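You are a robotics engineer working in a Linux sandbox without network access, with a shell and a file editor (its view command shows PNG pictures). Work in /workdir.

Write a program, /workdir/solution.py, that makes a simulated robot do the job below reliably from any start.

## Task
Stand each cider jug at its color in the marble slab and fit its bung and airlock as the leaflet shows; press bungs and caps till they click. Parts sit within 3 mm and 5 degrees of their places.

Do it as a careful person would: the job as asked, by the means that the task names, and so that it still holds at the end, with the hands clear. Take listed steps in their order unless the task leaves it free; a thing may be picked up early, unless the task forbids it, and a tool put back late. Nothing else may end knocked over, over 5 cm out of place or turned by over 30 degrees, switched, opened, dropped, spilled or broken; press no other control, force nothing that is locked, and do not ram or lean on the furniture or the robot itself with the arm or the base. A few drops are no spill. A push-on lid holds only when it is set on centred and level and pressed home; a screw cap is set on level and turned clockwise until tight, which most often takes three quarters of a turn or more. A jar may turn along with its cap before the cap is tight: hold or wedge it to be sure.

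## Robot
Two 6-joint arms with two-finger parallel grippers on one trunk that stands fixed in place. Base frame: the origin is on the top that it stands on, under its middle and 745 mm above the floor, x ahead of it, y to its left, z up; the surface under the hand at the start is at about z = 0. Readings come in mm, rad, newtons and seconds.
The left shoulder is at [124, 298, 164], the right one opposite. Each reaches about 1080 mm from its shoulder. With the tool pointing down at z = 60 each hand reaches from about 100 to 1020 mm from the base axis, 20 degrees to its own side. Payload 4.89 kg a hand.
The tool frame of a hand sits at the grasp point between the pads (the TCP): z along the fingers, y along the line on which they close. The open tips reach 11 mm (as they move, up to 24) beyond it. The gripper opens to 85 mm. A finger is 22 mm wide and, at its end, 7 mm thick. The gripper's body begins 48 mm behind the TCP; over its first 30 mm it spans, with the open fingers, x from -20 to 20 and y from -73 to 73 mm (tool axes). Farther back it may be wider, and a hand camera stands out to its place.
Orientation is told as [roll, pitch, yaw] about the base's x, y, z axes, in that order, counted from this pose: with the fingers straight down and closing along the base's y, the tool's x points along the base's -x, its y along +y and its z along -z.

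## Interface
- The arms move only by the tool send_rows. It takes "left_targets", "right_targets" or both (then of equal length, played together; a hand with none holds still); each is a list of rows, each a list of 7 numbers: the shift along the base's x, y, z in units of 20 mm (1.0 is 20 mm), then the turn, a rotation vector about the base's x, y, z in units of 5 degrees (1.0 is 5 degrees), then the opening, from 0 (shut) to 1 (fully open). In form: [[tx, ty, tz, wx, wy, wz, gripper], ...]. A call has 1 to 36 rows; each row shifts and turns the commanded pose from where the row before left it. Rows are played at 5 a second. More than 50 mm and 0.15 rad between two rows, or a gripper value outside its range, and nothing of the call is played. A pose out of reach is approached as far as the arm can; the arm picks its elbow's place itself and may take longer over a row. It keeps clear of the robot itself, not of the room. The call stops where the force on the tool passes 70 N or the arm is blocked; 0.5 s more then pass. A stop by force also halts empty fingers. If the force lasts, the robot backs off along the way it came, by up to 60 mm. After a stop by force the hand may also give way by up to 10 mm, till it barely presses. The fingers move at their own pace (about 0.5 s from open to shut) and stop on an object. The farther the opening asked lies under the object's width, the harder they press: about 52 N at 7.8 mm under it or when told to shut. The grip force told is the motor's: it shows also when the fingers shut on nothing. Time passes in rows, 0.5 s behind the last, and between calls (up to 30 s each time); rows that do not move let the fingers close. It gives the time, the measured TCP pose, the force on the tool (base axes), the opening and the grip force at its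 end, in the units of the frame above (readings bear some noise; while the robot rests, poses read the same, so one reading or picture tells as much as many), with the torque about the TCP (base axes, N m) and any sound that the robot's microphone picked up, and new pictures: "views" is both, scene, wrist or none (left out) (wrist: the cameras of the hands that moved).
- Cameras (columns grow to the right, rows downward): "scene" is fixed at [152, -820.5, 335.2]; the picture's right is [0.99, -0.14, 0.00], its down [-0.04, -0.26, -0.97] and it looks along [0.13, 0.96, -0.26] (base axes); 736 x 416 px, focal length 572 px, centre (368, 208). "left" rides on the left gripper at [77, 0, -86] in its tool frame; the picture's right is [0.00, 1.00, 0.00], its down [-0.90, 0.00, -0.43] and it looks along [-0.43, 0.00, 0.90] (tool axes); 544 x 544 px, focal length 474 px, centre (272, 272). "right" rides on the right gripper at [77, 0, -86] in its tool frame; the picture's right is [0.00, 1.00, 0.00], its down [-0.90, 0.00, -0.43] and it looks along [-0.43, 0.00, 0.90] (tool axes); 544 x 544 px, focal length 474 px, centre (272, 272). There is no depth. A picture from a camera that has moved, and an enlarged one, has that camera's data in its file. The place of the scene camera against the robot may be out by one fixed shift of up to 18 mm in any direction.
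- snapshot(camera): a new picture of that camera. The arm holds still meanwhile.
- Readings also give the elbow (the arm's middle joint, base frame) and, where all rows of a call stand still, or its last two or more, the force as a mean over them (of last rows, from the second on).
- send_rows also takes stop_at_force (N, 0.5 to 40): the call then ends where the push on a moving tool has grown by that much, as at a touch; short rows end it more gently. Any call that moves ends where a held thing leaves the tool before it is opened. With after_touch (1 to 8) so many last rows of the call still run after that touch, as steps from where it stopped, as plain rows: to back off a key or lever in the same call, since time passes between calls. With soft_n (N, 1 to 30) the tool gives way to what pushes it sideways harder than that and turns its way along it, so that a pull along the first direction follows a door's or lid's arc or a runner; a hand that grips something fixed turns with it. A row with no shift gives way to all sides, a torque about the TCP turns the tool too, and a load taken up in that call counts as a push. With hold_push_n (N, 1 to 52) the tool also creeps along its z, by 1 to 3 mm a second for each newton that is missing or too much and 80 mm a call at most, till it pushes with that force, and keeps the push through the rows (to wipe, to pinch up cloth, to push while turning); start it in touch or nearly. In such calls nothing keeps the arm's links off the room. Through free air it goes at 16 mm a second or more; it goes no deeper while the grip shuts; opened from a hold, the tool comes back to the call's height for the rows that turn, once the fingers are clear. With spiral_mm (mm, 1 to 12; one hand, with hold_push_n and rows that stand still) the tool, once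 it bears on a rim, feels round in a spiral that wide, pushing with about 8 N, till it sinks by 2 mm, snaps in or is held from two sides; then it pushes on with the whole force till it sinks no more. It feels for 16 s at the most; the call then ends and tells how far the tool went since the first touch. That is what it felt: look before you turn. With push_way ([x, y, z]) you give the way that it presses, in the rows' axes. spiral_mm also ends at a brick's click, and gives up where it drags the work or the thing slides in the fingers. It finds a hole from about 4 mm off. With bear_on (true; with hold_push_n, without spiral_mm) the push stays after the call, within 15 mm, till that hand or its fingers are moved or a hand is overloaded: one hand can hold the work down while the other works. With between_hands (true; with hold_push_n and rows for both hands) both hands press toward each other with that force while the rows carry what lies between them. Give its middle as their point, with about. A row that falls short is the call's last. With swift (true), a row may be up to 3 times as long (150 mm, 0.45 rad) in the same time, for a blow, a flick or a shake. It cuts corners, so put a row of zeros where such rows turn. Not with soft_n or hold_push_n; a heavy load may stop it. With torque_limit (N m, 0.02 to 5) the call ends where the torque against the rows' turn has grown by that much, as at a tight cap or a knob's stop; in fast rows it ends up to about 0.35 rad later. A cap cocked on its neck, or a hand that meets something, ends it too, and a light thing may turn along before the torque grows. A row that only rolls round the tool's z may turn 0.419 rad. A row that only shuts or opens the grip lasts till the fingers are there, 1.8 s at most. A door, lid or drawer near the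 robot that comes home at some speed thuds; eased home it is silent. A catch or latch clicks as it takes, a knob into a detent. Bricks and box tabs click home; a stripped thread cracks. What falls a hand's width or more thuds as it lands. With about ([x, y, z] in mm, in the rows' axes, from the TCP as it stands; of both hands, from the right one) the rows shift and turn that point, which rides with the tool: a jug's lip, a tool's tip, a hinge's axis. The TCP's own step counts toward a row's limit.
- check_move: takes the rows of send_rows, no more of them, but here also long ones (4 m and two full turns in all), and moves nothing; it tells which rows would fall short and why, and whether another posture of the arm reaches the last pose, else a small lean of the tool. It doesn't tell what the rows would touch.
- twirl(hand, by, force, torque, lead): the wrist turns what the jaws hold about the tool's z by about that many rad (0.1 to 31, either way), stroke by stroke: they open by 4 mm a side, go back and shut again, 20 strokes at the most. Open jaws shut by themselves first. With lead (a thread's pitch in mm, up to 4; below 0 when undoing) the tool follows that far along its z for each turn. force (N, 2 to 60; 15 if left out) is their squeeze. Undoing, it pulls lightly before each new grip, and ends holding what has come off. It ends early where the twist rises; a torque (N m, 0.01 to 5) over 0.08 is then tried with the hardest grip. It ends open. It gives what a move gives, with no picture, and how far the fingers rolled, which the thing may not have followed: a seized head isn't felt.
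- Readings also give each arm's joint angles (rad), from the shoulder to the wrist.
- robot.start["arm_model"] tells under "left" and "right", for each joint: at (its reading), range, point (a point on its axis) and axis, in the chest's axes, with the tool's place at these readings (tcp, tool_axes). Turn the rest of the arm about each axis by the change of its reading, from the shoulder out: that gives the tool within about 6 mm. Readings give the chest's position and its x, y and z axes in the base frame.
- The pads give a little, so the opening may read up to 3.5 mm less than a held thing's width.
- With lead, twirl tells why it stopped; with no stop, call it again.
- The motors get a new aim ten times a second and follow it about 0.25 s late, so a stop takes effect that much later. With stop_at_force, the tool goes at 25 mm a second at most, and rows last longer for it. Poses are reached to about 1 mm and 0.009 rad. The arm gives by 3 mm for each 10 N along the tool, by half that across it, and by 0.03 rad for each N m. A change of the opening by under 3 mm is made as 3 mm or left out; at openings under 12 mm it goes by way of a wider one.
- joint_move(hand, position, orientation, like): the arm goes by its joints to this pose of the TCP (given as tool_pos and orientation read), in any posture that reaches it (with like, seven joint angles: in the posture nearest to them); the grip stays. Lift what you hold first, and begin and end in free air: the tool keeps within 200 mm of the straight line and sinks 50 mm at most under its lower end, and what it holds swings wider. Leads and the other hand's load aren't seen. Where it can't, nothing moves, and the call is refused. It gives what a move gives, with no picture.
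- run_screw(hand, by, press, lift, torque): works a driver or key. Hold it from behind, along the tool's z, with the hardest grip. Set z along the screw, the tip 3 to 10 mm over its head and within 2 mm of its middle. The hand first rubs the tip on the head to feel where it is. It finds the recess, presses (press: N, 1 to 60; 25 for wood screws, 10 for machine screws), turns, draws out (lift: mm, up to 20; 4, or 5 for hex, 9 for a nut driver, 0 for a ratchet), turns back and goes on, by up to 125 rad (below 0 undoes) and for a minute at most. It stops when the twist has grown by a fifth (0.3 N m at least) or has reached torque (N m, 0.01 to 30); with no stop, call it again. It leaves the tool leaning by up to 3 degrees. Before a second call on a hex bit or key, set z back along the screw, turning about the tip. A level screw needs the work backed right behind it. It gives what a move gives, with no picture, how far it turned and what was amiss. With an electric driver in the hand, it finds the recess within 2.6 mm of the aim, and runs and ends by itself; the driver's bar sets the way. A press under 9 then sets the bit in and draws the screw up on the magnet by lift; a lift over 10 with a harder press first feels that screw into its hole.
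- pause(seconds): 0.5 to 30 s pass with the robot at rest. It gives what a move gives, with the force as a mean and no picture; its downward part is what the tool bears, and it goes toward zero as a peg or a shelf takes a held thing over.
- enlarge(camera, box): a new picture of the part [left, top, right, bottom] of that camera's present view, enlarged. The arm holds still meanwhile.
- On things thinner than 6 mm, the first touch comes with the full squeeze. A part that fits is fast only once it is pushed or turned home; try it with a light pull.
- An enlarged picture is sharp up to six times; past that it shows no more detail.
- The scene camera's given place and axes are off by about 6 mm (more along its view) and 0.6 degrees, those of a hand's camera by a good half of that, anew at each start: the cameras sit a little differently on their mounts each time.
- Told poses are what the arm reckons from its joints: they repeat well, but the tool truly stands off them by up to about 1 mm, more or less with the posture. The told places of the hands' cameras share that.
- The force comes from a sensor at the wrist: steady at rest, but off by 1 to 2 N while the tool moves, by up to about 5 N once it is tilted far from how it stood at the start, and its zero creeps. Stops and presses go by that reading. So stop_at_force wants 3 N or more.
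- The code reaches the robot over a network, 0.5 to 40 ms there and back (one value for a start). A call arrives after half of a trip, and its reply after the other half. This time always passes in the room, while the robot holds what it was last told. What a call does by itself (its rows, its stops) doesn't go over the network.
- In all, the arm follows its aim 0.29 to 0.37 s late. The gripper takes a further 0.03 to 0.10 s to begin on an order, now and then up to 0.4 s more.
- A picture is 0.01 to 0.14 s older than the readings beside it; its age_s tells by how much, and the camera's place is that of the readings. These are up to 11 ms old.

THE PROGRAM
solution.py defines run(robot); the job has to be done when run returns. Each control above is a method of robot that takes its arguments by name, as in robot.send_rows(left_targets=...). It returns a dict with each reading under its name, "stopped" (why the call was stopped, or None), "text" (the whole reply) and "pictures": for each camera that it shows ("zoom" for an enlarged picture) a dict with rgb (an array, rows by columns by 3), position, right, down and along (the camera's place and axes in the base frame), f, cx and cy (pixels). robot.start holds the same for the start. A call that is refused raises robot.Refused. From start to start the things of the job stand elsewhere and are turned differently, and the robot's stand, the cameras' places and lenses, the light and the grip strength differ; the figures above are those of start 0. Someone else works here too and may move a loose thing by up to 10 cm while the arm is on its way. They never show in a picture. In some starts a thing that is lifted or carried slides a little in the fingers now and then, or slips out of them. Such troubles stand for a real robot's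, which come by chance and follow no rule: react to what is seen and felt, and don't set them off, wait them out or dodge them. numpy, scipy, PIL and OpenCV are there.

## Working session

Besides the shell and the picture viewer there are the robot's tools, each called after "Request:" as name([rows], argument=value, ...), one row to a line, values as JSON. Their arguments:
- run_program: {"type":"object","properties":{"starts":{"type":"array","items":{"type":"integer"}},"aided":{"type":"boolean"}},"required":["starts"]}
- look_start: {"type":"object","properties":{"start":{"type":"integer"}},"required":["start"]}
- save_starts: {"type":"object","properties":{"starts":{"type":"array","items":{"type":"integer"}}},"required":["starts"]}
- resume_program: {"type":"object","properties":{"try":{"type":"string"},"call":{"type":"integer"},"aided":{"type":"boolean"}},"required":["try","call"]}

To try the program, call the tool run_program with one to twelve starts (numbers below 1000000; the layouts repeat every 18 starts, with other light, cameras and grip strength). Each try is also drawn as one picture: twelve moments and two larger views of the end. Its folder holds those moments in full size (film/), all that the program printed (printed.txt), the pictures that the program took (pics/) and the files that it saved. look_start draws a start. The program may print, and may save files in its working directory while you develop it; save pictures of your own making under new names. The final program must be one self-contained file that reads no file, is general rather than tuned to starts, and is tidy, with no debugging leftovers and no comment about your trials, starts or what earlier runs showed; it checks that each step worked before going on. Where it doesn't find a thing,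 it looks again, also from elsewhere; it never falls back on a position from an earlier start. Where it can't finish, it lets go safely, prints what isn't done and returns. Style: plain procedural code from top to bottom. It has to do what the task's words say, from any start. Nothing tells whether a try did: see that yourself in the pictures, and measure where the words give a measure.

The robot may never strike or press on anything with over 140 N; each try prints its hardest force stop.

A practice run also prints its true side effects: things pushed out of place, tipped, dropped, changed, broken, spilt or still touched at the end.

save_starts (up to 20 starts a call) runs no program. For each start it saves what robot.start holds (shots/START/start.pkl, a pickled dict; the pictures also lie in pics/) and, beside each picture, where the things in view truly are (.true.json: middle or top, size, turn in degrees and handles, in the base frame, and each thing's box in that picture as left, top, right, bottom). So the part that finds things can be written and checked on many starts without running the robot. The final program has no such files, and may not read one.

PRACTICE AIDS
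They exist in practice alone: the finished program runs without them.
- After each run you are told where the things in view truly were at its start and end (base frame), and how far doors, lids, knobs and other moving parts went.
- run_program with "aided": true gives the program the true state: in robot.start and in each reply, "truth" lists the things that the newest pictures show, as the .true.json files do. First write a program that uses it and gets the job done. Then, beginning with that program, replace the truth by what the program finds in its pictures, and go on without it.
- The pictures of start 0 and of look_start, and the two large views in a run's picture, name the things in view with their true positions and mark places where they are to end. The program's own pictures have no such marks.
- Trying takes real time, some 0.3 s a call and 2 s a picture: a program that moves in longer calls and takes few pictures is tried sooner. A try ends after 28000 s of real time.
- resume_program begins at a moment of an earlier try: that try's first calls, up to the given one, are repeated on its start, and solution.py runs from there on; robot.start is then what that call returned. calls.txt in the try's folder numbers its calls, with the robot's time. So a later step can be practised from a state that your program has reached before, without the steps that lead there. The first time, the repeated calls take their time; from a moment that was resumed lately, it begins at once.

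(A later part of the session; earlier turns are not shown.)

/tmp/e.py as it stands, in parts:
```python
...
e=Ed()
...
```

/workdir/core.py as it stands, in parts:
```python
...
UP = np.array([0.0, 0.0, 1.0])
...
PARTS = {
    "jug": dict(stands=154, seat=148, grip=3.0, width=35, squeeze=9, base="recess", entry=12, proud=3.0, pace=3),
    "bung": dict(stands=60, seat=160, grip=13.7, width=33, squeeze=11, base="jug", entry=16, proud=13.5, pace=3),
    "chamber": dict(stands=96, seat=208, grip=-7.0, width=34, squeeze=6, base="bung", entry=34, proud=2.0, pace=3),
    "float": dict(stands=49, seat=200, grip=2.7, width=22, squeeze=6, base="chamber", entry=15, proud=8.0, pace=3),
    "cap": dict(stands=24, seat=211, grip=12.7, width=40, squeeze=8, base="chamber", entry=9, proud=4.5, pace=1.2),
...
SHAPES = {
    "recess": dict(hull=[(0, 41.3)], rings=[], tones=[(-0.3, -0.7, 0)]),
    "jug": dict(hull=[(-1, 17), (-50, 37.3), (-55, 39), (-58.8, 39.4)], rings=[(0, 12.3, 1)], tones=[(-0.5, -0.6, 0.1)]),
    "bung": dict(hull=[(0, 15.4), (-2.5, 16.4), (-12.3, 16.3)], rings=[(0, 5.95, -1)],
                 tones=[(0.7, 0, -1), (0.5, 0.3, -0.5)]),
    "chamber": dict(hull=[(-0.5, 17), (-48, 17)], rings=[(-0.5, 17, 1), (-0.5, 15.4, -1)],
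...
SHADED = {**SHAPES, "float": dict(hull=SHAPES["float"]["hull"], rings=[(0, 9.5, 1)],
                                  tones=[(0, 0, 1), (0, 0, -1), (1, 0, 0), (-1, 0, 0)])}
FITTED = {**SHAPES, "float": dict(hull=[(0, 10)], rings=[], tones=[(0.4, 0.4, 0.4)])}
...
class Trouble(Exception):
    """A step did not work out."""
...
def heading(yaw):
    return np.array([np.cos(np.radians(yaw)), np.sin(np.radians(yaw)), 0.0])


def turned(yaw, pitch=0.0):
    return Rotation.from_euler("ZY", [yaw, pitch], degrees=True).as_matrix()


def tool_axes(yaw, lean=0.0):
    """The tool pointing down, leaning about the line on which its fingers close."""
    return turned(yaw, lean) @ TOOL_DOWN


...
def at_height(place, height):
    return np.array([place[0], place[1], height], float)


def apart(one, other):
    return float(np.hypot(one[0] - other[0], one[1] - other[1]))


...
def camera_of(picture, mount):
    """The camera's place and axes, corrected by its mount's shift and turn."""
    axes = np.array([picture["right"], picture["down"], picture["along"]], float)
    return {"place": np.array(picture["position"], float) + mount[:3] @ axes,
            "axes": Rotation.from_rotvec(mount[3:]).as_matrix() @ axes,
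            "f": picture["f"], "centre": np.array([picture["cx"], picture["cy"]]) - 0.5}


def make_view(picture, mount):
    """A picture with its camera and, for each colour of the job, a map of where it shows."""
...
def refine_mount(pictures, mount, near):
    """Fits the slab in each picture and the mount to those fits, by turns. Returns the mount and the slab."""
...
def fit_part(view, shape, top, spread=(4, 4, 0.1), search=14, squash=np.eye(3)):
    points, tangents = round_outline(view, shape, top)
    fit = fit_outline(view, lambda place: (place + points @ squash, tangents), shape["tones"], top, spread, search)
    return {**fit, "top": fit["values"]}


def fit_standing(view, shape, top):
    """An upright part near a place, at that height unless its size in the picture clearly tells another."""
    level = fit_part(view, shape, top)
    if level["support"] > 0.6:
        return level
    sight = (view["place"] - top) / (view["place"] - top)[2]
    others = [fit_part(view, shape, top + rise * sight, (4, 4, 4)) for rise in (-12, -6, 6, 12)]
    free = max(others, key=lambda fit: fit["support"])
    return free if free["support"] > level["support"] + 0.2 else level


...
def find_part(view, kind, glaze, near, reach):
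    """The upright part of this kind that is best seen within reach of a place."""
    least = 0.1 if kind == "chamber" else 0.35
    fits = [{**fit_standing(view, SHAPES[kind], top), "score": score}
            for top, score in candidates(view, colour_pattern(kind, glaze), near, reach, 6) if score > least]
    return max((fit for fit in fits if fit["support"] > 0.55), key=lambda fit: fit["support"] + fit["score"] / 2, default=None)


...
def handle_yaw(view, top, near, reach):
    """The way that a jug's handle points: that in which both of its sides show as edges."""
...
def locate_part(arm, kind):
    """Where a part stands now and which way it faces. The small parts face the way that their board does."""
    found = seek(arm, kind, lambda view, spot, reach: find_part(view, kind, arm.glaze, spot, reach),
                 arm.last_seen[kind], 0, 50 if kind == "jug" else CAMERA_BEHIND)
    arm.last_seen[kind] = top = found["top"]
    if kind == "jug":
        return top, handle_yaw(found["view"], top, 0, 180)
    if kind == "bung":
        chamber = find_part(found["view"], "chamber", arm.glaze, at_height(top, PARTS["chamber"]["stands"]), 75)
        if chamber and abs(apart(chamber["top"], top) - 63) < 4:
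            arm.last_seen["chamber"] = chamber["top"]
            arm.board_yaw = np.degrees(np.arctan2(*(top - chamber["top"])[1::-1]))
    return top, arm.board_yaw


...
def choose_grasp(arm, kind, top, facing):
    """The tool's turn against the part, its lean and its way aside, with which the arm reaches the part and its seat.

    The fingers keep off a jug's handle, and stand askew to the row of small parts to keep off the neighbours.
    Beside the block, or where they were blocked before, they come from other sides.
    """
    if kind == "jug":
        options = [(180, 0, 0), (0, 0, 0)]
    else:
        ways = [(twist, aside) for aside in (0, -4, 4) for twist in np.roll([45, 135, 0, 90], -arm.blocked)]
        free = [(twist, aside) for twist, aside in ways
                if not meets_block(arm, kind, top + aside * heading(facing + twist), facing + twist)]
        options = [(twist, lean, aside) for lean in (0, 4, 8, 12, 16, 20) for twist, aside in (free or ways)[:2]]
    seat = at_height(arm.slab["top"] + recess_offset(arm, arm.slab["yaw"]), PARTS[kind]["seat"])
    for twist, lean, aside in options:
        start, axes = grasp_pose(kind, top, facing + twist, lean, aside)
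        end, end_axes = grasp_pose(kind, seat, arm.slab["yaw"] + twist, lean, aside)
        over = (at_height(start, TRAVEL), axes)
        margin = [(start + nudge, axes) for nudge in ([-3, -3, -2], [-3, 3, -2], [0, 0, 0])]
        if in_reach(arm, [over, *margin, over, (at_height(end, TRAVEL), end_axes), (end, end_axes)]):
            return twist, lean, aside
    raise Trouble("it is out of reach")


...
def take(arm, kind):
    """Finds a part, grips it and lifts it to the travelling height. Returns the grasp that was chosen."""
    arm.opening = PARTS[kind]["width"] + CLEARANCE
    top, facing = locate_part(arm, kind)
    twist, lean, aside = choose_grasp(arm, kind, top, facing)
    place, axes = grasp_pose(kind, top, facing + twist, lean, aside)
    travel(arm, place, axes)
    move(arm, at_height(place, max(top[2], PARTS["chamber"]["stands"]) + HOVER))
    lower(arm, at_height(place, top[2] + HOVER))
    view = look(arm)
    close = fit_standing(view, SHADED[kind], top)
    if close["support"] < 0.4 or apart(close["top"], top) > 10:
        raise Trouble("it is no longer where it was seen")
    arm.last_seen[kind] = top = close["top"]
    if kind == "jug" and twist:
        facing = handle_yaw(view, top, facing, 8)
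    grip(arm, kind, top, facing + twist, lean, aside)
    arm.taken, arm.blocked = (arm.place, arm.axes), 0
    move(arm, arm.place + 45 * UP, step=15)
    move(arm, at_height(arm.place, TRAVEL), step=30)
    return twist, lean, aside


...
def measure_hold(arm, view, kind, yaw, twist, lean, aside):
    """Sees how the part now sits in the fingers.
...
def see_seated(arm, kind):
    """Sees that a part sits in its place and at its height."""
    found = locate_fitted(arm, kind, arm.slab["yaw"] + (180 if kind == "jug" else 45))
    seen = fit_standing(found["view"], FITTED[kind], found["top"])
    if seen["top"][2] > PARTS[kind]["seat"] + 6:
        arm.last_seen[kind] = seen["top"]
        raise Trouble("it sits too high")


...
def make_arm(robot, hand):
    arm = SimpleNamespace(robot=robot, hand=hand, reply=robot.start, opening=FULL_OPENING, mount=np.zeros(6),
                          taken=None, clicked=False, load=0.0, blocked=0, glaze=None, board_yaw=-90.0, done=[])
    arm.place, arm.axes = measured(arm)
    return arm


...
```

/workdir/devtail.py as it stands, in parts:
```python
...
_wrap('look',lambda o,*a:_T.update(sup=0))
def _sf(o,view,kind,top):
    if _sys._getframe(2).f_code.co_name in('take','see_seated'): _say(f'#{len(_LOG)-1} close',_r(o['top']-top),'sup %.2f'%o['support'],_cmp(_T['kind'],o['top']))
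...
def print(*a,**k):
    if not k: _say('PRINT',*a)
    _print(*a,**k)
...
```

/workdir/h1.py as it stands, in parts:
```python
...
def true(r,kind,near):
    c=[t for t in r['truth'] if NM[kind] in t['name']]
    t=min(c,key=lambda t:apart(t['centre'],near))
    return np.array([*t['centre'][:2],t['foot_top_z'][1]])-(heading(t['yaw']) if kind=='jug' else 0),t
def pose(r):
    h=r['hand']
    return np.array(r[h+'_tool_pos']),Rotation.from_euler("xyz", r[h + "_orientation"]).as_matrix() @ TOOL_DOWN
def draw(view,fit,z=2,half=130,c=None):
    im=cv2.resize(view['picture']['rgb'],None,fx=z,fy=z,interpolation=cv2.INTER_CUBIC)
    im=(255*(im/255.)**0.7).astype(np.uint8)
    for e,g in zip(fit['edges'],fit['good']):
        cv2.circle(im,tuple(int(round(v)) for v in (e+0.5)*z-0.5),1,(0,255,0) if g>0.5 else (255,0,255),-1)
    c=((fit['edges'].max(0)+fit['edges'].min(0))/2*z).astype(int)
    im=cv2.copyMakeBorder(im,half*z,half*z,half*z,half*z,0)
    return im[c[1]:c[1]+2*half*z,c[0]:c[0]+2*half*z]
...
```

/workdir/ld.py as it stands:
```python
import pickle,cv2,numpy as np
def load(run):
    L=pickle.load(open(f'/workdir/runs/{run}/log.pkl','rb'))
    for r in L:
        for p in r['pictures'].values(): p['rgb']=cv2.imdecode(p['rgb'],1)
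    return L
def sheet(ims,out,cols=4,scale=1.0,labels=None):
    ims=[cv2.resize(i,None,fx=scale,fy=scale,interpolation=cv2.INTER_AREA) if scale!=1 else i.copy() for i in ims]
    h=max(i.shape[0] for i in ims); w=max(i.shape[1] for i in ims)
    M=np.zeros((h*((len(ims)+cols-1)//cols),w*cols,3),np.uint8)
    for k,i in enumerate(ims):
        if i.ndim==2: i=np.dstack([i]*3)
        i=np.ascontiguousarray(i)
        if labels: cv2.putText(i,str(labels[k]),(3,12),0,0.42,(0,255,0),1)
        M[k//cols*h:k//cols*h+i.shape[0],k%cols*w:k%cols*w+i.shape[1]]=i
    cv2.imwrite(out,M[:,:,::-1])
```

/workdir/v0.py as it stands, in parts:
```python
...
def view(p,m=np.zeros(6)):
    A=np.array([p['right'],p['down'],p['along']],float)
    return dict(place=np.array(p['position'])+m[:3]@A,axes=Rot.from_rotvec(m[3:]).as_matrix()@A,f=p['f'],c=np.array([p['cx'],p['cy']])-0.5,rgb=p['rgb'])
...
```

View /tmp/s.png

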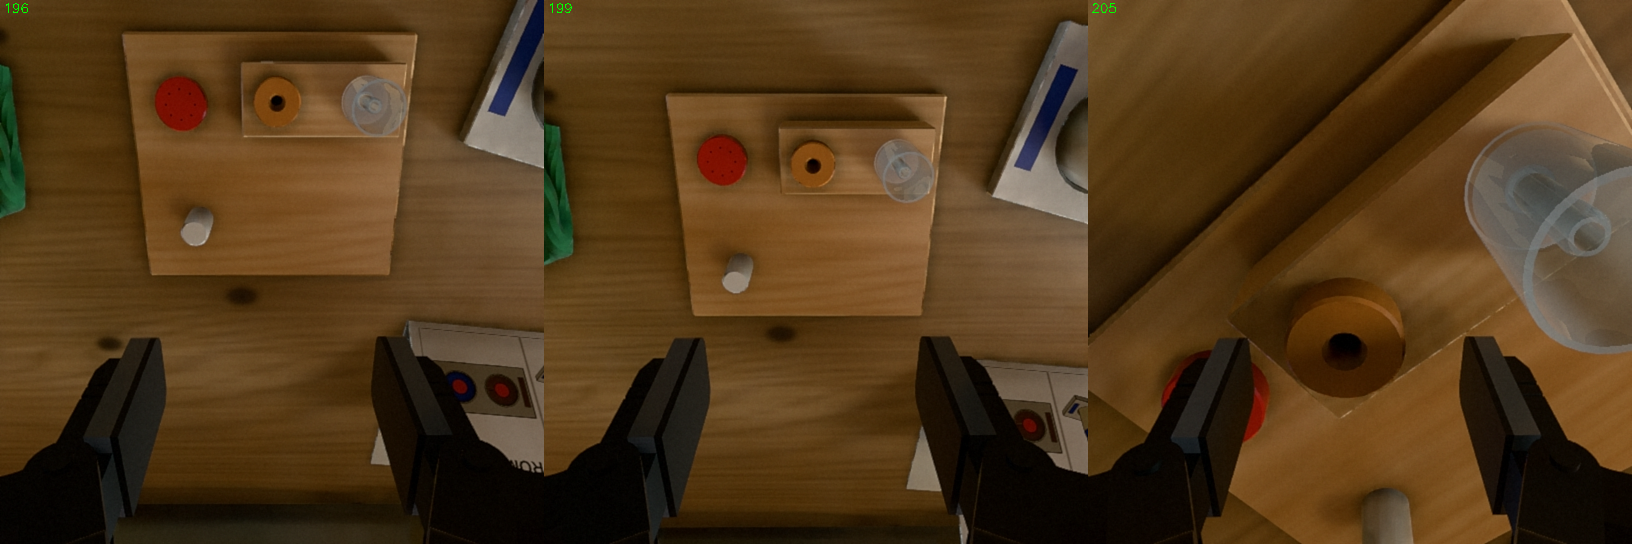

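```bash
cd /workdir && cat > u1.py <<'EOF'
import json,glob
from h1 import *
def pic(d,n):
    j=json.load(open(f'runs/{d}/pics/{n}.json')); j['rgb']=cv2.imread(f'runs/{d}/pics/{n}.png')[:,:,::-1].copy(); return j
if __name__=='__main__':
    d='063_start112'
    mount,slab=refine_mount([pic(d,n+'_right') for n in ('039','041','043','046','048','050')],np.zeros(6),np.array([274,108,18.]))
    print(mount.round(3)); ims=[]
    for a,b in (('199','205'),('209','215'),('219','224')):
        v=make_view(pic(d,a+'_right'),mount); f=find_part(v,'bung','brown',np.array([270,-185,60.]),140)
        w=make_view(pic(d,b+'_right'),mount); c=fit_standing(w,SHADED['bung'],f['top'])
        print(f['top'].round(1),round(f['support'],2),c['top'].round(1),round(c['support'],2)); ims.append(draw(w,c,3,90))
    sheet(ims,'/tmp/s.png',3)
EOF
python3 u1.py; ls *.pkl; sed -n 1,60p bench.py
```

```text
[ 0.465 -0.706  1.904 -0.004 -0.005 -0.002]
[ 274.5 -184.4   49.2] 0.77 [ 276.5 -188.5   49.2] 0.13
[ 271.1 -184.8   60. ] 0.61 [ 270.6 -185.    60. ] 0.43
[ 271.  -184.8   60. ] 0.65 [ 270.6 -185.    60. ] 0.46
fset.pkl
j2.pkl
jset.pkl
mounts.pkl
from h1 import *
S=pickle.load(open('set.pkl','rb'))
for s in S: s['view']['rgb']=s['view']['rgb'].astype(np.float32); s['view']['picture']={'rgb':s['view']['raw']}
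SQ={'bung':0.1}
def one(s,rng):
    k=s['kind']; v=s['view']
    if s['mode']=='hold':
        a=heading(s['yaw']+90); sq=np.eye(3)-SQ.get(k,0)*np.outer(a,a)
        f=max([fit_part(v,k,s['exp']+dz*UP,(2,2,2),8,sq) for dz in (0,-3,3,-6,6)],key=lambda f:f['support'])
        return f,(f['top']-s['tr'])@turned(s['yaw'])
    f=fit_part(v,k,s['tr']+[*rng.uniform(-2,2,2),0],search=8 if s['mode']=='fitted' else 14)
    return f,f['top']-s['tr']
def bench(kind,modes=('far','close','fitted','hold'),show=None,quiet=False):
    rng=np.random.default_rng(0); out={}
    for m in modes:
        R=[(s,*one(s,rng)) for s in S if s['kind']==kind and s['mode']==m]
        if not R: continue
        sup=np.array([f['support'] for s,f,e in R]); E=np.array([e for s,f,e in R]); out[m]=(sup,E)
        if not quiet: print(f'{kind:8}{m:7} n={len(R):3} sup min {sup.min():.2f} p10 {np.percentile(sup,10):.2f} mean {sup.mean():.2f} err mean {E.mean(0).round(1)} sd {E.std(0).round(1)} max {np.abs(E).max(0).round(1)}')
        if show==m:
            R.sort(key=lambda r:r[1]['support'])
            z=lambda s:max(1,int(380/max(s['view']['rgb'].shape[:2])*1.3))
            sheet([draw(s['view'],f,z(s),190//z(s)) for s,f,e in R[:8]],'/tmp/s.png',4,1.0,[f"{s['run']} {s['i']} {f['support']:.2f} {e.round(1)}" for s,f,e in R[:8]])
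    return out
if __name__=='__main__':
    for k in PARTS: bench(k)
```

View /tmp/s.png

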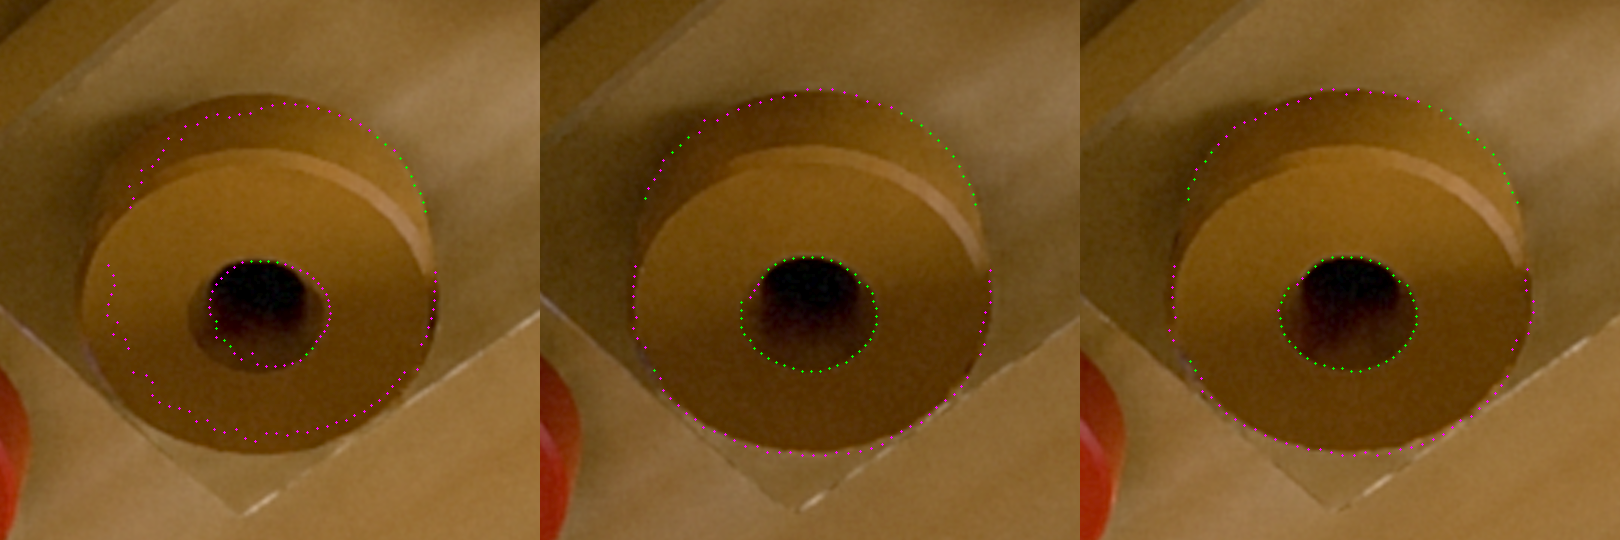

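```bash
cd /workdir && cat > u2.py <<'EOF'
from u1 import *
d='063_start112'
mount,slab=refine_mount([pic(d,n+'_right') for n in ('039','041','043','046','048','050')],np.zeros(6),np.array([274,108,18.]))
v=make_view(pic(d,'199_right'),mount)
a=fit_part(v,SHAPES['bung'],np.array([271,-185,60.])); b=fit_standing(v,SHAPES['bung'],np.array([271,-185,60.]))
print(a['support'],b['support'],b['top'])
sheet([draw(v,a,8,34),draw(v,b,8,34)],'/tmp/s.png',2)
for n in ('209','219','229','239','248'):
    v=make_view(pic(d,n+'_right'),mount); f=find_part(v,'bung','brown',np.array([274.5,-184.4,49.2]),140); print(f['top'].round(1),round(f['support'],2))
EOF
python3 u2.py; cat mkset.py | head -40
```

```text
0.5677051484645645 0.5677051484645645 [ 271.95970411 -184.38543416   59.99286502]
[ 274.1 -184.9   49.2] 0.78
[ 274.  -184.7   49.2] 0.72
[ 274.  -184.8   49.2] 0.71
[ 274.1 -184.8   49.2] 0.75
[ 274.2 -184.8   49.2] 0.72
# crops of every logged picture around each part -> set.pkl
import glob,os,sys
from h1 import *
KINDS=list(PARTS)
def crop(view,pt,half):
    c=project(view,pt).astype(int); x0,y0=np.maximum(c-half,0); x1,y1=np.minimum(c+half,544)
    return dict(place=view['place'],axes=view['axes'],f=view['f'],centre=view['centre']-[x0,y0],rgb=view['rgb'][y0:y1,x0:x1].astype(np.float16),raw=view['picture']['rgb'][y0:y1,x0:x1].copy())
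S=pickle.load(open('set.pkl','rb')) if os.path.exists('set.pkl') else []
have={s['run'] for s in S}
for d in sorted(sum([glob.glob('runs/'+a+'_*') for a in sys.argv[1:]],[])):
    run=os.path.basename(d)
    if run in have: continue
    seen=set()
    for i,r in enumerate(load(run)):
        tag=r['tag']; kind=tag.split(' ')[0]
        if 'calibrate' in tag or not r.get('truth'): continue
        view=make_view(r['pictures'][r['hand']],r['mount']); p,ax=pose(r)
        def add(mode,k,tr,t,**o):
            key=(mode,k,tuple(np.round(p/20)),tuple(np.round(tr/10)))
            if key in seen or t['tilt']>3: return
            seen.add(key)
            dist=np.linalg.norm(view['place']-tr); half=int(view['f']*{'jug':55,'chamber':45,'float':40}.get(k,32)/dist)+20
            px=project(view,tr)
            if (px<25).any() or (px>520).any(): return
            S.append(dict(run=run,i=i,mode=mode,kind=k,tr=tr,tyaw=t['yaw'],name=t['name'],hand=r['hand'],view=crop(view,tr-10*UP,half),**o))
        try:
            if 'measure_hold' in tag:
                yaw=np.degrees(np.arctan2(-ax[0,1],ax[1,1])); lean=-np.degrees(np.arcsin(ax[2,0]))
                lean=lean if np.allclose(tool_axes(yaw,lean),ax,atol=0.02) else -lean
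                exp=p-grasp_pose(kind,np.zeros(3),yaw,lean)[0]
                add('hold',kind,*true(r,kind,exp),exp=exp,yaw=yaw,lean=lean)
            elif 'locate_part' in tag or 'survey' in tag:
                for k in KINDS:
                    try: tr,t=true(r,k,p)
                    except ValueError: continue
                    if apart(tr,p)<(130 if k==kind or 'survey' in tag else 0) and abs(tr[2]-PARTS[k]['stands'])<2: add('far',k,tr,t)
            elif tag.endswith('take'): add('close',kind,*true(r,kind,p))
            elif 'locate_seat' in tag and kind!='jug' or 'check_fitted' in tag:
                k=kind if 'check' in tag else PARTS[kind]['base']
                tr,t=true(r,k,p-42*ax[:,0]*-1)
```

View /tmp/s.png

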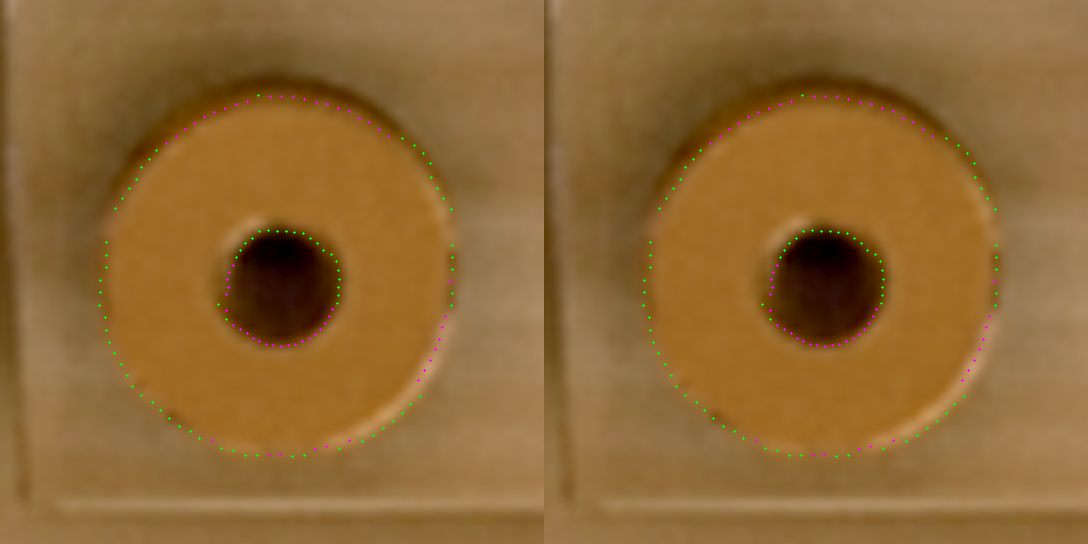

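```bash
cd /workdir; df -h . | tail -1; nproc; sed -n 40,60p mkset.py; time python3 mkset.py 026 032 035 038 048 049 056; ls -la set.pkl
```

```text
/dev/vda        252G  7.6G   74G  10% /
2
                tr,t=true(r,k,p-42*ax[:,0]*-1)
                if abs(tr[2]-PARTS[k]['seat'])<2 and apart(tr,p)<70: add('fitted',k,tr,t)
        except ValueError: pass
pickle.dump(S,open('set.pkl','wb'))
import collections; print(sorted(collections.Counter((s['kind'],s['mode']) for s in S).items()))Traceback (most recent call last):
  File "/workdir/mkset.py", line 30, in <module>
    exp=p-grasp_pose(kind,np.zeros(3),yaw,lean)[0]
          ~~~~~~~~~~^^^^^^^^^^^^^^^^^^^^^^^^^^^
TypeError: grasp_pose() missing 1 required positional argument: 'aside'

real	0m0.706s
user	0m0.806s
sys	0m0.073s
ls: cannot access 'set.pkl': No such file or directory
```

```bash
cd /workdir && sed -i 's/yaw,lean)\[0\]/yaw,lean,0)[0]/' mkset.py && time python3 mkset.py 026 032 035 038 048 049 056; ls -la set.pkl
cat > bench2.py <<'EOF'
from h1 import *
S=pickle.load(open('set.pkl','rb'))
for s in S: s['view']['rgb']=s['view']['rgb'].astype(np.float32); s['view']['picture']={'rgb':s['view']['raw']}
def one(s,rng,shape):
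    k=s['kind']; v=s['view']
    if s['mode']=='hold':
        a=heading(s['yaw']+90); sq=np.eye(3)-(0.1 if k=='bung' else 0)*np.outer(a,a)
        f=max([fit_part(v,shape,s['exp']+dz*UP,(2,2,2),8,sq) for dz in (0,-3,3,-6,6)],key=lambda f:f['support'])
        return f,(f['top']-s['tr'])@turned(s['yaw'])
    f=(fit_part if s['mode']=='fitted' else fit_standing)(v,shape,s['tr']+[*rng.uniform(-2,2,2),0])
    return f,f['top']-s['tr']
def bench(kind,shape=None,modes=('far','close','fitted','hold'),show=None):
    rng=np.random.default_rng(0)
    for m in modes:
        sh=shape or {'far':SHAPES,'close':SHADED,'hold':SHADED,'fitted':FITTED}[m][kind]
        R=[(s,*one(s,rng,sh)) for s in S if s['kind']==kind and s['mode']==m]
        if not R: continue
        sup=np.array([f['support'] for s,f,e in R]); E=np.array([e for s,f,e in R])
        print(f'{kind:8}{m:7} n={len(R):3} sup min {np.sort(sup)[:3].round(2)} p10 {np.percentile(sup,10):.2f} mean {sup.mean():.2f} err mean {E.mean(0).round(1)} sd {E.std(0).round(2)} max {np.abs(E).max(0).round(1)}')
        if show==m:
            R.sort(key=lambda r:r[1]['support'])
            z=lambda s:max(1,int(380/max(s['view']['rgb'].shape[:2])*1.3))
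            sheet([draw(s['view'],f,z(s),190//z(s)) for s,f,e in R[:8]],'/tmp/s.png',4,1.0,[f"{s['run']} {s['i']} {f['support']:.2f} {e.round(1)}" for s,f,e in R[:8]])
if __name__=='__main__':
    for k in PARTS: bench(k)
EOF
time python3 bench2.py
```

```text
-rw-r--r-- 1 agent agent 1823601039 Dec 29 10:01 set.pklbash:  8625 Killed                     python3 mkset.py 026 032 035 038 048 049 056

real	2m57.707s
user	2m18.590s
sys	0m11.071s
Traceback (most recent call last):
  File "/workdir/bench2.py", line 2, in <module>
    S=pickle.load(open('set.pkl','rb'))
EOFError: Ran out of input

real	0m3.340s
user	0m0.762s
sys	0m1.273s
```

```bash
cd /workdir && rm set.pkl && free -g | head -2 && sed -i "s/rgb=view\['rgb'\]\[y0:y1,x0:x1\].astype(np.float16),//" mkset.py && sed -i "s/view=make_view(r\['pictures'\]\[r\['hand'\]\],r\['mount'\])/pc=r['pictures'][r['hand']]; view={**camera_of(pc,r['mount']),'picture':pc}/" mkset.py && time python3 mkset.py 026 032 035 038 048 049 056; ls -la set.pkl
python3 - <<'EOF'
s=open('/workdir/bench2.py').read()
s=s.replace("for s in S: s['view']['rgb']=s['view']['rgb'].astype(np.float32); s['view']['picture']={'rgb':s['view']['raw']}\n","def V(s): v=s['view']; return {**v,'rgb':cv2.GaussianBlur(v['raw'].astype(np.float32),(0,0),0.8),'picture':{'rgb':v['raw']}}\n")
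s=s.replace("v=s['view']\n    if","v=V(s)\n    if").replace("s['view']['rgb'].shape","s['view']['raw'].shape").replace("draw(s['view'],","draw(V(s),")
open('/workdir/bench2.py','w').write(s)
EOF
time python3 bench2.py
```

```text
               total        used        free      shared  buff/cache   available
Mem:               3           0           3           0           0           3
[(('bung', 'close'), 138), (('bung', 'far'), 340), (('bung', 'fitted'), 138), (('bung', 'hold'), 118), (('cap', 'close'), 138), (('cap', 'far'), 363), (('cap', 'hold'), 114), (('chamber', 'close'), 138), (('chamber', 'far'), 225), (('chamber', 'fitted'), 161), (('chamber', 'hold'), 118), (('float', 'close'), 148), (('float', 'far'), 549), (('float', 'fitted'), 138), (('float', 'hold'), 116), (('jug', 'close'), 141), (('jug', 'far'), 413), (('jug', 'fitted'), 277), (('jug', 'hold'), 118)]
-rw-r--r-- 1 agent agent 685678509 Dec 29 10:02 set.pkl
jug     far     n=413 sup min [0.62 0.62 0.65] p10 0.77 mean 0.87 err mean [ 0.4 -0.   0. ] sd [0.66 0.75 0.01] max [2.3 2.5 0. ]
jug     close   n=141 sup min [0.57 0.61 0.62] p10 0.69 mean 0.75 err mean [ 0.3 -0.2  0. ] sd [0.59 0.68 0.03] max [1.8 2.4 0.1]
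jug     fitted  n=277 sup min [0.58 0.59 0.59] p10 0.66 mean 0.73 err mean [ 0.2 -0.   0. ] sd [0.73 0.81 0.01] max [1.9 2.7 0. ]
jug     hold    n=118 sup min [0.57 0.57 0.59] p10 0.65 mean 0.73 err mean [-0.5  0.1  0.1] sd [0.72 0.69 0.37] max [2.1 2.1 1. ]
bung    far     n=340 sup min [0.61 0.61 0.61] p10 0.70 mean 0.78 err mean [ 0.3  0.  -0. ] sd [0.69 0.78 0.  ] max [2.1 3.1 0. ]
bung    close   n=138 sup min [0.47 0.52 0.57] p10 0.61 mean 0.70 err mean [ 0.2 -0.1  0. ] sd [0.66 0.7  0.01] max [1.8 1.7 0.1]
bung    fitted  n=138 sup min [0.74 0.75 0.77] p10 0.82 mean 0.85 err mean [ 0.3 -0.1  0. ] sd [0.7  0.71 0.  ] max [1.9 2.1 0. ]
bung    hold    n=118 sup min [0.37 0.37 0.37] p10 0.40 mean 0.45 err mean [ 1.3 -0.  -1.8] sd [1.28 0.74 1.45] max [4.9 2.6 5.6]
chamber far     n=225 sup min [0.65 0.65 0.71] p10 0.78 mean 0.85 err mean [0.2 0.1 0. ] sd [0.68 0.8  0.  ] max [2.4 2.7 0. ]
chamber close   n=138 sup min [0.86 0.89 0.89] p10 0.92 mean 0.97 err mean [ 0.1 -0.2  0. ] sd [0.6  0.73 0.04] max [1.9 1.8 0.1]
chamber fitted  n=161 sup min [0.81 0.82 0.84] p10 0.88 mean 0.92 err mean [ 0.3 -0.2  0. ] sd [0.75 0.68 0.01] max [2.5 1.8 0. ]
chamber hold    n=118 sup min [0.6  0.61 0.61] p10 0.67 mean 0.76 err mean [ 0.4 -0.  -0.2] sd [0.66 0.77 0.36] max [1.8 2.  1. ]
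float   far     n=549 sup min [0.66 0.78 0.81] p10 0.90 mean 0.96 err mean [ 0.2 -0.  -0. ] sd [0.81 0.83 0.  ] max [2.4 3.3 0. ]
float   close   n=148 sup min [0.7  0.7  0.71] p10 0.79 mean 0.85 err mean [ 0.1 -0.1  0. ] sd [0.73 0.71 0.02] max [2.2 1.9 0.1]
float   fitted  n=138 sup min [0.66 0.68 0.69] p10 0.73 mean 0.79 err mean [ 0.9 -0.3  0. ] sd [0.75 0.74 0.  ] max [2.8 2.1 0. ]
float   hold    n=116 sup min [0.6  0.65 0.68] p10 0.72 mean 0.80 err mean [ 0.1  0.  -0.3] sd [0.69 0.74 0.48] max [2.1 2.2 1.9]
cap     far     n=363 sup min [0.62 0.62 0.63] p10 0.72 mean 0.87 err mean [ 0.5 -0.2 -0. ] sd [0.78 0.83 0.  ] max [2.5 2.8 0. ]
cap     close   n=138 sup min [0.09 0.7  0.74] p10 0.83 mean 0.90 err mean [0.  0.1 0. ] sd [0.69 0.69 0.02] max [2.1 2.  0.1]
cap     hold    n=114 sup min [0.73 0.77 0.78] p10 0.80 mean 0.85 err mean [ 0.1  0.  -0.7] sd [0.63 0.74 0.55] max [1.6 2.1 3. ]
real	0m14.720s
user	0m11.501s
sys	0m2.045s

real	0m53.136s
user	1m8.752s
sys	0m4.727s
```

```bash
cd /workdir && cat > u3.py <<'EOF'
import bench2
from bench2 import *
from u1 import pic
d='063_start112'
mount=np.array([0.465,-0.706,1.904,-0.0040,-0.0050,-0.0020])
mount,slab=refine_mount([pic(d,n+'_right') for n in ('039','041','043','046','048','050')],np.zeros(6),np.array([274,108,18.]))
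far=[make_view(pic(d,n+'_right'),mount) for n in ('196','199','209','219')]; close=[make_view(pic(d,n+'_right'),mount) for n in ('205','215','224')]
bench2.S[:]=[s for s in S if s['kind']=='bung']
B=SHAPES['bung']; T=B['tones']
for name,sh in dict(now=B,
    blue=dict(B,tones=T+[(0.2,0,-1)]),
    chroma=dict(B,tones=T+[(0.5,-0.5,-0.7)]),
    both=dict(B,tones=[(0.7,0,-1),(0.5,0.3,-0.5),(0.3,-0.4,-1.2)]),
    one=dict(B,tones=[(0.9,-0.6,-1.3)]),
    two=dict(B,tones=[(0.9,-0.6,-1.3),(0.25,0.15,-0.25)]),
    three=dict(B,tones=[(0.7,-0.5,-1.5),(0.5,0.3,-0.5)]),
    ).items():
    print('==',name,'112 far',[(round(f['support'],2),int(f['top'][2])) for f in (fit_standing(v,sh,np.array([270,-185,60.])) for v in far)],'close',[round(fit_standing(v,sh,np.array([270,-185,60.]))['support'],2) for v in close])
    bench('bung',sh,('far','close','fitted'))
EOF
python3 u3.py 2>&1 | sed 's/np.float64//g'
```

```text
== now 112 far [((0.66), 59), ((0.76), 49), ((0.62), 59), ((0.63), 59)] close [(0.45), (0.42), (0.45)]
bung    far     n=340 sup min [0.61 0.61 0.61] p10 0.70 mean 0.78 err mean [ 0.3  0.  -0. ] sd [0.69 0.78 0.  ] max [2.1 3.1 0. ]
bung    close   n=138 sup min [0.47 0.52 0.57] p10 0.61 mean 0.70 err mean [ 0.2 -0.1  0. ] sd [0.66 0.7  0.01] max [1.8 1.7 0.1]
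bung    fitted  n=138 sup min [0.74 0.75 0.77] p10 0.82 mean 0.85 err mean [ 0.3 -0.1  0. ] sd [0.7  0.71 0.  ] max [1.9 2.1 0. ]
== blue 112 far [((0.67), 59), ((0.74), 44), ((0.79), 46), ((0.65), 59)] close [(0.74), (0.72), (0.76)]
bung    far     n=340 sup min [0.61 0.61 0.64] p10 0.73 mean 0.80 err mean [ 0.2  0.  -0. ] sd [0.7  0.77 0.  ] max [2.3 3.  0. ]
bung    close   n=138 sup min [0.61 0.61 0.63] p10 0.66 mean 0.76 err mean [ 0.1 -0.1  0. ] sd [0.66 0.7  0.01] max [1.8 1.7 0.1]
bung    fitted  n=138 sup min [0.74 0.75 0.77] p10 0.82 mean 0.85 err mean [ 0.3 -0.1  0. ] sd [0.7  0.71 0.  ] max [1.9 2.1 0. ]
== chroma 112 far [((0.66), 59), ((0.75), 44), ((0.62), 59), ((0.67), 59)] close [(0.76), (0.74), (0.76)]
bung    far     n=340 sup min [0.61 0.61 0.61] p10 0.72 mean 0.79 err mean [ 0.2  0.  -0. ] sd [0.7  0.77 0.  ] max [2.3 3.  0. ]
bung    close   n=138 sup min [0.63 0.63 0.64] p10 0.67 mean 0.76 err mean [ 0.1 -0.1  0. ] sd [0.66 0.7  0.01] max [1.8 1.7 0.1]
bung    fitted  n=138 sup min [0.74 0.75 0.77] p10 0.82 mean 0.85 err mean [ 0.3 -0.1  0. ] sd [0.7  0.71 0.  ] max [1.9 2.1 0. ]
== both 112 far [((0.82), 47), ((0.61), 60), ((0.67), 60), ((0.72), 60)] close [(0.78), (0.77), (0.81)]
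bung    far     n=340 sup min [0.59 0.62 0.64] p10 0.73 mean 0.81 err mean [0.1 0.  0. ] sd [0.71 0.78 0.  ] max [2.2 3.1 0. ]
bung    close   n=138 sup min [0.65 0.65 0.66] p10 0.70 mean 0.79 err mean [ 0.1 -0.1  0. ] sd [0.66 0.7  0.01] max [1.8 1.7 0.1]
bung    fitted  n=138 sup min [0.72 0.75 0.75] p10 0.81 mean 0.85 err mean [ 0.3 -0.1  0. ] sd [0.7  0.71 0.  ] max [1.9 2.1 0. ]
== one 112 far [((0.77), 60), ((0.72), 59), ((0.61), 59), ((0.68), 59)] close [(0.66), (0.66), (0.68)]
bung    far     n=340 sup min [0.52 0.54 0.55] p10 0.63 mean 0.66 err mean [0.1 0.  0. ] sd [0.7  0.79 0.  ] max [2.  3.1 0. ]
bung    close   n=138 sup min [0.38 0.41 0.46] p10 0.51 mean 0.60 err mean [ 0.2 -0.2  0. ] sd [0.67 0.7  0.01] max [1.9 1.7 0.1]
bung    fitted  n=138 sup min [0.31 0.34 0.34] p10 0.39 mean 0.56 err mean [ 0.3 -0.   0. ] sd [0.9  1.01 0.01] max [2.5 2.5 0. ]
== two 112 far [((0.79), 60), ((0.76), 59), ((0.75), 59), ((0.78), 59)] close [(0.69), (0.67), (0.69)]
bung    far     n=340 sup min [0.58 0.6  0.61] p10 0.75 mean 0.82 err mean [0.1 0.  0. ] sd [0.69 0.78 0.  ] max [2. 3. 0.]
bung    close   n=138 sup min [0.54 0.55 0.56] p10 0.64 mean 0.73 err mean [ 0.1 -0.1  0. ] sd [0.67 0.7  0.01] max [1.8 1.7 0.1]
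bung    fitted  n=138 sup min [0.49 0.5  0.52] p10 0.57 mean 0.74 err mean [ 0.3 -0.1  0. ] sd [0.7  0.73 0.01] max [1.8 2.1 0. ]
== three 112 far [((0.79), 48), ((0.75), 59), ((0.7), 60), ((0.73), 59)] close [(0.79), (0.77), (0.81)]
bung    far     n=340 sup min [0.65 0.65 0.67] p10 0.74 mean 0.82 err mean [0. 0. 0.] sd [0.69 0.79 0.  ] max [2.1 3.1 0. ]
bung    close   n=138 sup min [0.62 0.64 0.64] p10 0.68 mean 0.80 err mean [ 0.1 -0.1  0. ] sd [0.66 0.7  0.01] max [1.8 1.6 0.1]
bung    fitted  n=138 sup min [0.72 0.72 0.73] p10 0.79 mean 0.84 err mean [ 0.3 -0.1  0. ] sd [0.7  0.71 0.01] max [1.8 2.1 0. ]
```

```bash
cd /workdir && python3 - <<'EOF'
s=open('core.py').read()
s=s.replace("tones=[(0.7, 0, -1), (0.5, 0.3, -0.5)]),","tones=[(0.7, -0.5, -1.5), (0.5, 0.3, -0.5)]),")
open('core.py','w').write(s)
EOF
cat > u4.py <<'EOF'
import glob,types
from h1 import *
O={}
for d in sorted(sum([glob.glob('runs/'+a+'_*') for a in ('038','048','049','056')],[])):
    for r in pickle.load(open(d+'/log.pkl','rb')):
        if r['tag']!='bung measure_hold': continue
        h=r['hand']; pc=r['pictures'][h]; pc['rgb']=cv2.imdecode(pc['rgb'],1); view=make_view(pc,r['mount'])
        p,ax=pose(r); yaw=np.degrees(np.arctan2(-ax[0,1],ax[1,1])); lean=-np.degrees(np.arcsin(ax[2,0])); lean=lean if np.allclose(tool_axes(yaw,lean),ax,atol=0.02) else -lean
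        tr,t=true(r,'bung',p)
        for name,T in dict(old=[(0.7,0,-1),(0.5,0.3,-0.5)],new=[(0.7,-0.5,-1.5),(0.5,0.3,-0.5)]).items():
            SHADED['bung']['tones']=T; sup=[0]
            fp=core.fit_part
            def w(*a): o=fp(*a); sup[0]=max(sup[0],o['support']); return o
            core.fit_part=w
            axes,to=measure_hold(types.SimpleNamespace(reply=r,hand=h),view,'bung',yaw,45,lean,0); core.fit_part=fp
            O.setdefault(name,[]).append([*((p+to-tr)@turned(yaw)),sup[0]])
for k,v in O.items(): v=np.array(v); print(k,len(v),v.mean(0).round(2),v.std(0).round(2),np.abs(v).max(0).round(1),np.sort(v[:,3])[:4].round(2))
EOF
python3 u4.py
```

```text
old 74 [ 0.21  0.01 -0.26  0.78] [0.64 0.75 0.52 0.06] [1.6 2.1 1.2 0.9] [0.51 0.6  0.67 0.68]
new 74 [ 0.22  0.   -0.27  0.83] [0.63 0.74 0.47 0.04] [1.7 2.1 1.5 1. ] [0.7  0.71 0.74 0.74]
```

```bash
cd /workdir && python3 - <<'EOF'
s=open('core.py').read()
def rep(a,b,n=1):
    global s
    assert s.count(a)==n,(a,s.count(a)); s=s.replace(a,b)
rep('''def fit_standing(view, shape, top):
    """An upright part near a place, at that height unless its size in the picture clearly tells another."""
    level = fit_part(view, shape, top)
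    if level["support"] > 0.6:
        return level
    sight = (view["place"] - top) / (view["place"] - top)[2]
''','''def fit_standing(view, shape, top, eye):
    """An upright part near a place, at that height unless it clearly fits better at another, as seen from the eye."""
    level = fit_part(view, shape, top)
    if level["support"] > 0.6:
        return level
    sight = (eye - top) / (eye - top)[2]
''')
rep('fit_standing(view, SHAPES[kind], top), "score"','fit_standing(view, SHAPES[kind], top, view["place"]), "score"')
rep('fit_standing(found["view"], FITTED[kind], found["top"])','fit_standing(found["view"], FITTED[kind], found["top"], found["view"]["place"])')
rep('''    """Where a part stands now and which way it faces. The small parts face the way that their board does."""''',
    '''    """Where a part stands now, which way it faces and from where it was seen. Small parts face as their board does."""''')
rep('''    arm.last_seen[kind] = top = found["top"]
    if kind == "jug":
        return top, handle_yaw(found["view"], top, 0, 180)
    if kind == "bung":
        chamber = find_part(found["view"], "chamber",''','''    top, view = found["top"], found["view"]
    if apart(top, arm.last_seen[kind]) > 10:
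        arm.misses = 0
    arm.last_seen[kind] = at_height(top, arm.last_seen[kind][2])
    if kind == "jug":
        return top, handle_yaw(view, top, 0, 180), view["place"]
    if kind == "bung":
        chamber = find_part(view, "chamber",''')
rep("    return top, arm.board_yaw\n",'    return top, arm.board_yaw, view["place"]\n')
rep("top, facing = locate_part(arm, kind)","top, facing, eye = locate_part(arm, kind)")
rep("close = fit_standing(view, SHADED[kind], top)","close = fit_standing(view, SHADED[kind], top, eye)")
rep('''        raise Trouble("it is no longer where it was seen")''','''        arm.misses += 1
        raise Trouble("it is no longer where it was seen")''')
rep("Beside the block, or where they were blocked before, they come from other sides.","Beside the block, or after a miss at the same place, they come from other sides.")
s=s.replace("arm.blocked","arm.misses").replace("blocked=0","misses=0")
open('core.py','w').write(s)
EOF
grep -n "blocked\|misses" core.py; awk 'length>130' core.py
sed -i 's/def _sf(o,view,kind,top):/def _sf(o,view,kind,top,eye):/' devtail.py
cat > u5.py <<'EOF'
# close look from a far estimate with a wrong height
import glob
from h1 import *
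O={}
for d in sorted(sum([glob.glob('runs/'+a+'_*') for a in ('049','056')],[])):
    L=pickle.load(open(d+'/log.pkl','rb'))
    for a,r in zip(L,L[1:]):
        if not r['tag'].endswith(' take'): continue
        k=r['tag'].split()[0]; h=r['hand']; pc=r['pictures'][h]; pc['rgb']=cv2.imdecode(pc['rgb'],1); view={**camera_of(pc,r['mount']),'rgb':cv2.GaussianBlur(pc['rgb'].astype(np.float32),(0,0),0.8)}
        try: tr,t=true(r,k,pose(r)[0])
        except ValueError: continue
        if apart(tr,pose(r)[0])>20 or t['tilt']>3: continue
        eye=np.array(a['pictures'][h]['position']); sight=(eye-tr)/(eye-tr)[2]
        for dz in (0,-12,-7,7,12):
            f=fit_standing(view,SHADED[k],tr+dz*sight,eye); O.setdefault((k,dz),[]).append([*(f['top']-tr),f['support']])
for k,v in sorted(O.items()):
    v=np.array(v); ok=v[:,3]>=0.4; print(k,len(v),'rejected',(~ok).sum(),'max err',np.abs(v[ok,:3]).max(0).round(1),'z>3:',(np.abs(v[ok,2])>3).sum())
EOF
python3 u5.py
```

```text
244:    def misses(unknown):
251:    result = least_squares(misses, start, x_scale=[1, 1, 1, 0.003, 0.003, 0.003, 1, 1, 0.3])
502:        arm.misses = 0
561:        ways = [(twist, aside) for aside in (0, -4, 4) for twist in np.roll([45, 135, 0, 90], -arm.misses)]
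579:        arm.misses += 1
605:        arm.misses += 1
611:    arm.taken, arm.misses = (arm.place, arm.axes), 0
806:                          taken=None, clicked=False, load=0.0, misses=0, glaze=None, board_yaw=-90.0, done=[])
('bung', -12) 35 rejected 0 max err [1.9 2.  1.4] z>3: 0
('bung', -7) 35 rejected 0 max err [1.8 2.  1.3] z>3: 0
('bung', 0) 35 rejected 0 max err [1.6 1.6 0.1] z>3: 0
('bung', 7) 35 rejected 0 max err [1.9 2.  1.3] z>3: 0
('bung', 12) 35 rejected 0 max err [1.9 2.1 1.4] z>3: 0
('cap', -12) 35 rejected 0 max err [1.8 2.1 0.7] z>3: 0
('cap', -7) 35 rejected 0 max err [1.8 2.1 0.7] z>3: 0
('cap', 0) 35 rejected 0 max err [1.7 2.  0.1] z>3: 0
('cap', 7) 35 rejected 0 max err [1.8 2.1 0.8] z>3: 0
('cap', 12) 35 rejected 0 max err [1.8 2.1 0.7] z>3: 0
('chamber', -12) 35 rejected 0 max err [1.8 1.2 0.6] z>3: 0
('chamber', -7) 35 rejected 0 max err [1.8 1.2 0.5] z>3: 0
('chamber', 0) 35 rejected 0 max err [1.9 1.1 0.1] z>3: 0
('chamber', 7) 35 rejected 0 max err [1.8 1.2 0.6] z>3: 0
('chamber', 12) 35 rejected 0 max err [1.8 1.2 0.6] z>3: 0
('float', -12) 35 rejected 0 max err [1.8 1.5 1.4] z>3: 0
('float', -7) 35 rejected 0 max err [1.9 1.5 1.4] z>3: 0
('float', 0) 35 rejected 0 max err [2.1 1.6 0.1] z>3: 0
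('float', 7) 35 rejected 0 max err [1.8 1.6 1.3] z>3: 0
('float', 12) 35 rejected 0 max err [1.8 1.5 1.4] z>3: 0
('jug', -12) 36 rejected 0 max err [1.3 1.9 1.1] z>3: 0
('jug', -7) 36 rejected 0 max err [1.3 1.9 1.1] z>3: 0
('jug', 0) 36 rejected 0 max err [1.2 1.7 0.1] z>3: 0
('jug', 7) 36 rejected 0 max err [1.3 1.9 1.1] z>3: 0
('jug', 12) 36 rejected 0 max err [1.3 1.9 1.1] z>3: 0
```

```bash
cd /workdir; cat > ends.py <<'EOF'
# the last picture of each hand (the seated cap), cropped; and the scene at the end
import sys,glob,json
from ld import *
ims=[];lab=[]
for d in sorted(glob.glob('runs/%s_*'%sys.argv[1])):
    for h in ('left','right'):
        f=sorted(glob.glob(d+'/pics/*_%s.png'%h))[-1]
        ims.append(cv2.imread(f)[40:300,142:402,::-1]); lab.append(d[14:]+' '+h)
sheet(ims,'/tmp/s.png',8,0.8,lab)
EOF
python3 ends.py 063; python3 - <<'EOF'
import glob,json
for s in (115,118,120):
    P=[json.load(open(f))['position'] for f in sorted(glob.glob('/workdir/runs/063_start%d/pics/*left.json'%s))]
    print(s,[[round(x) for x in p] for p in P if p[2]<165])
EOF
```

```text
115 [[223, 377, 149], [312, 381, 144]]
118 [[222, 397, 154]]
120 [[222, 392, 158], [286, 428, 144]]
```

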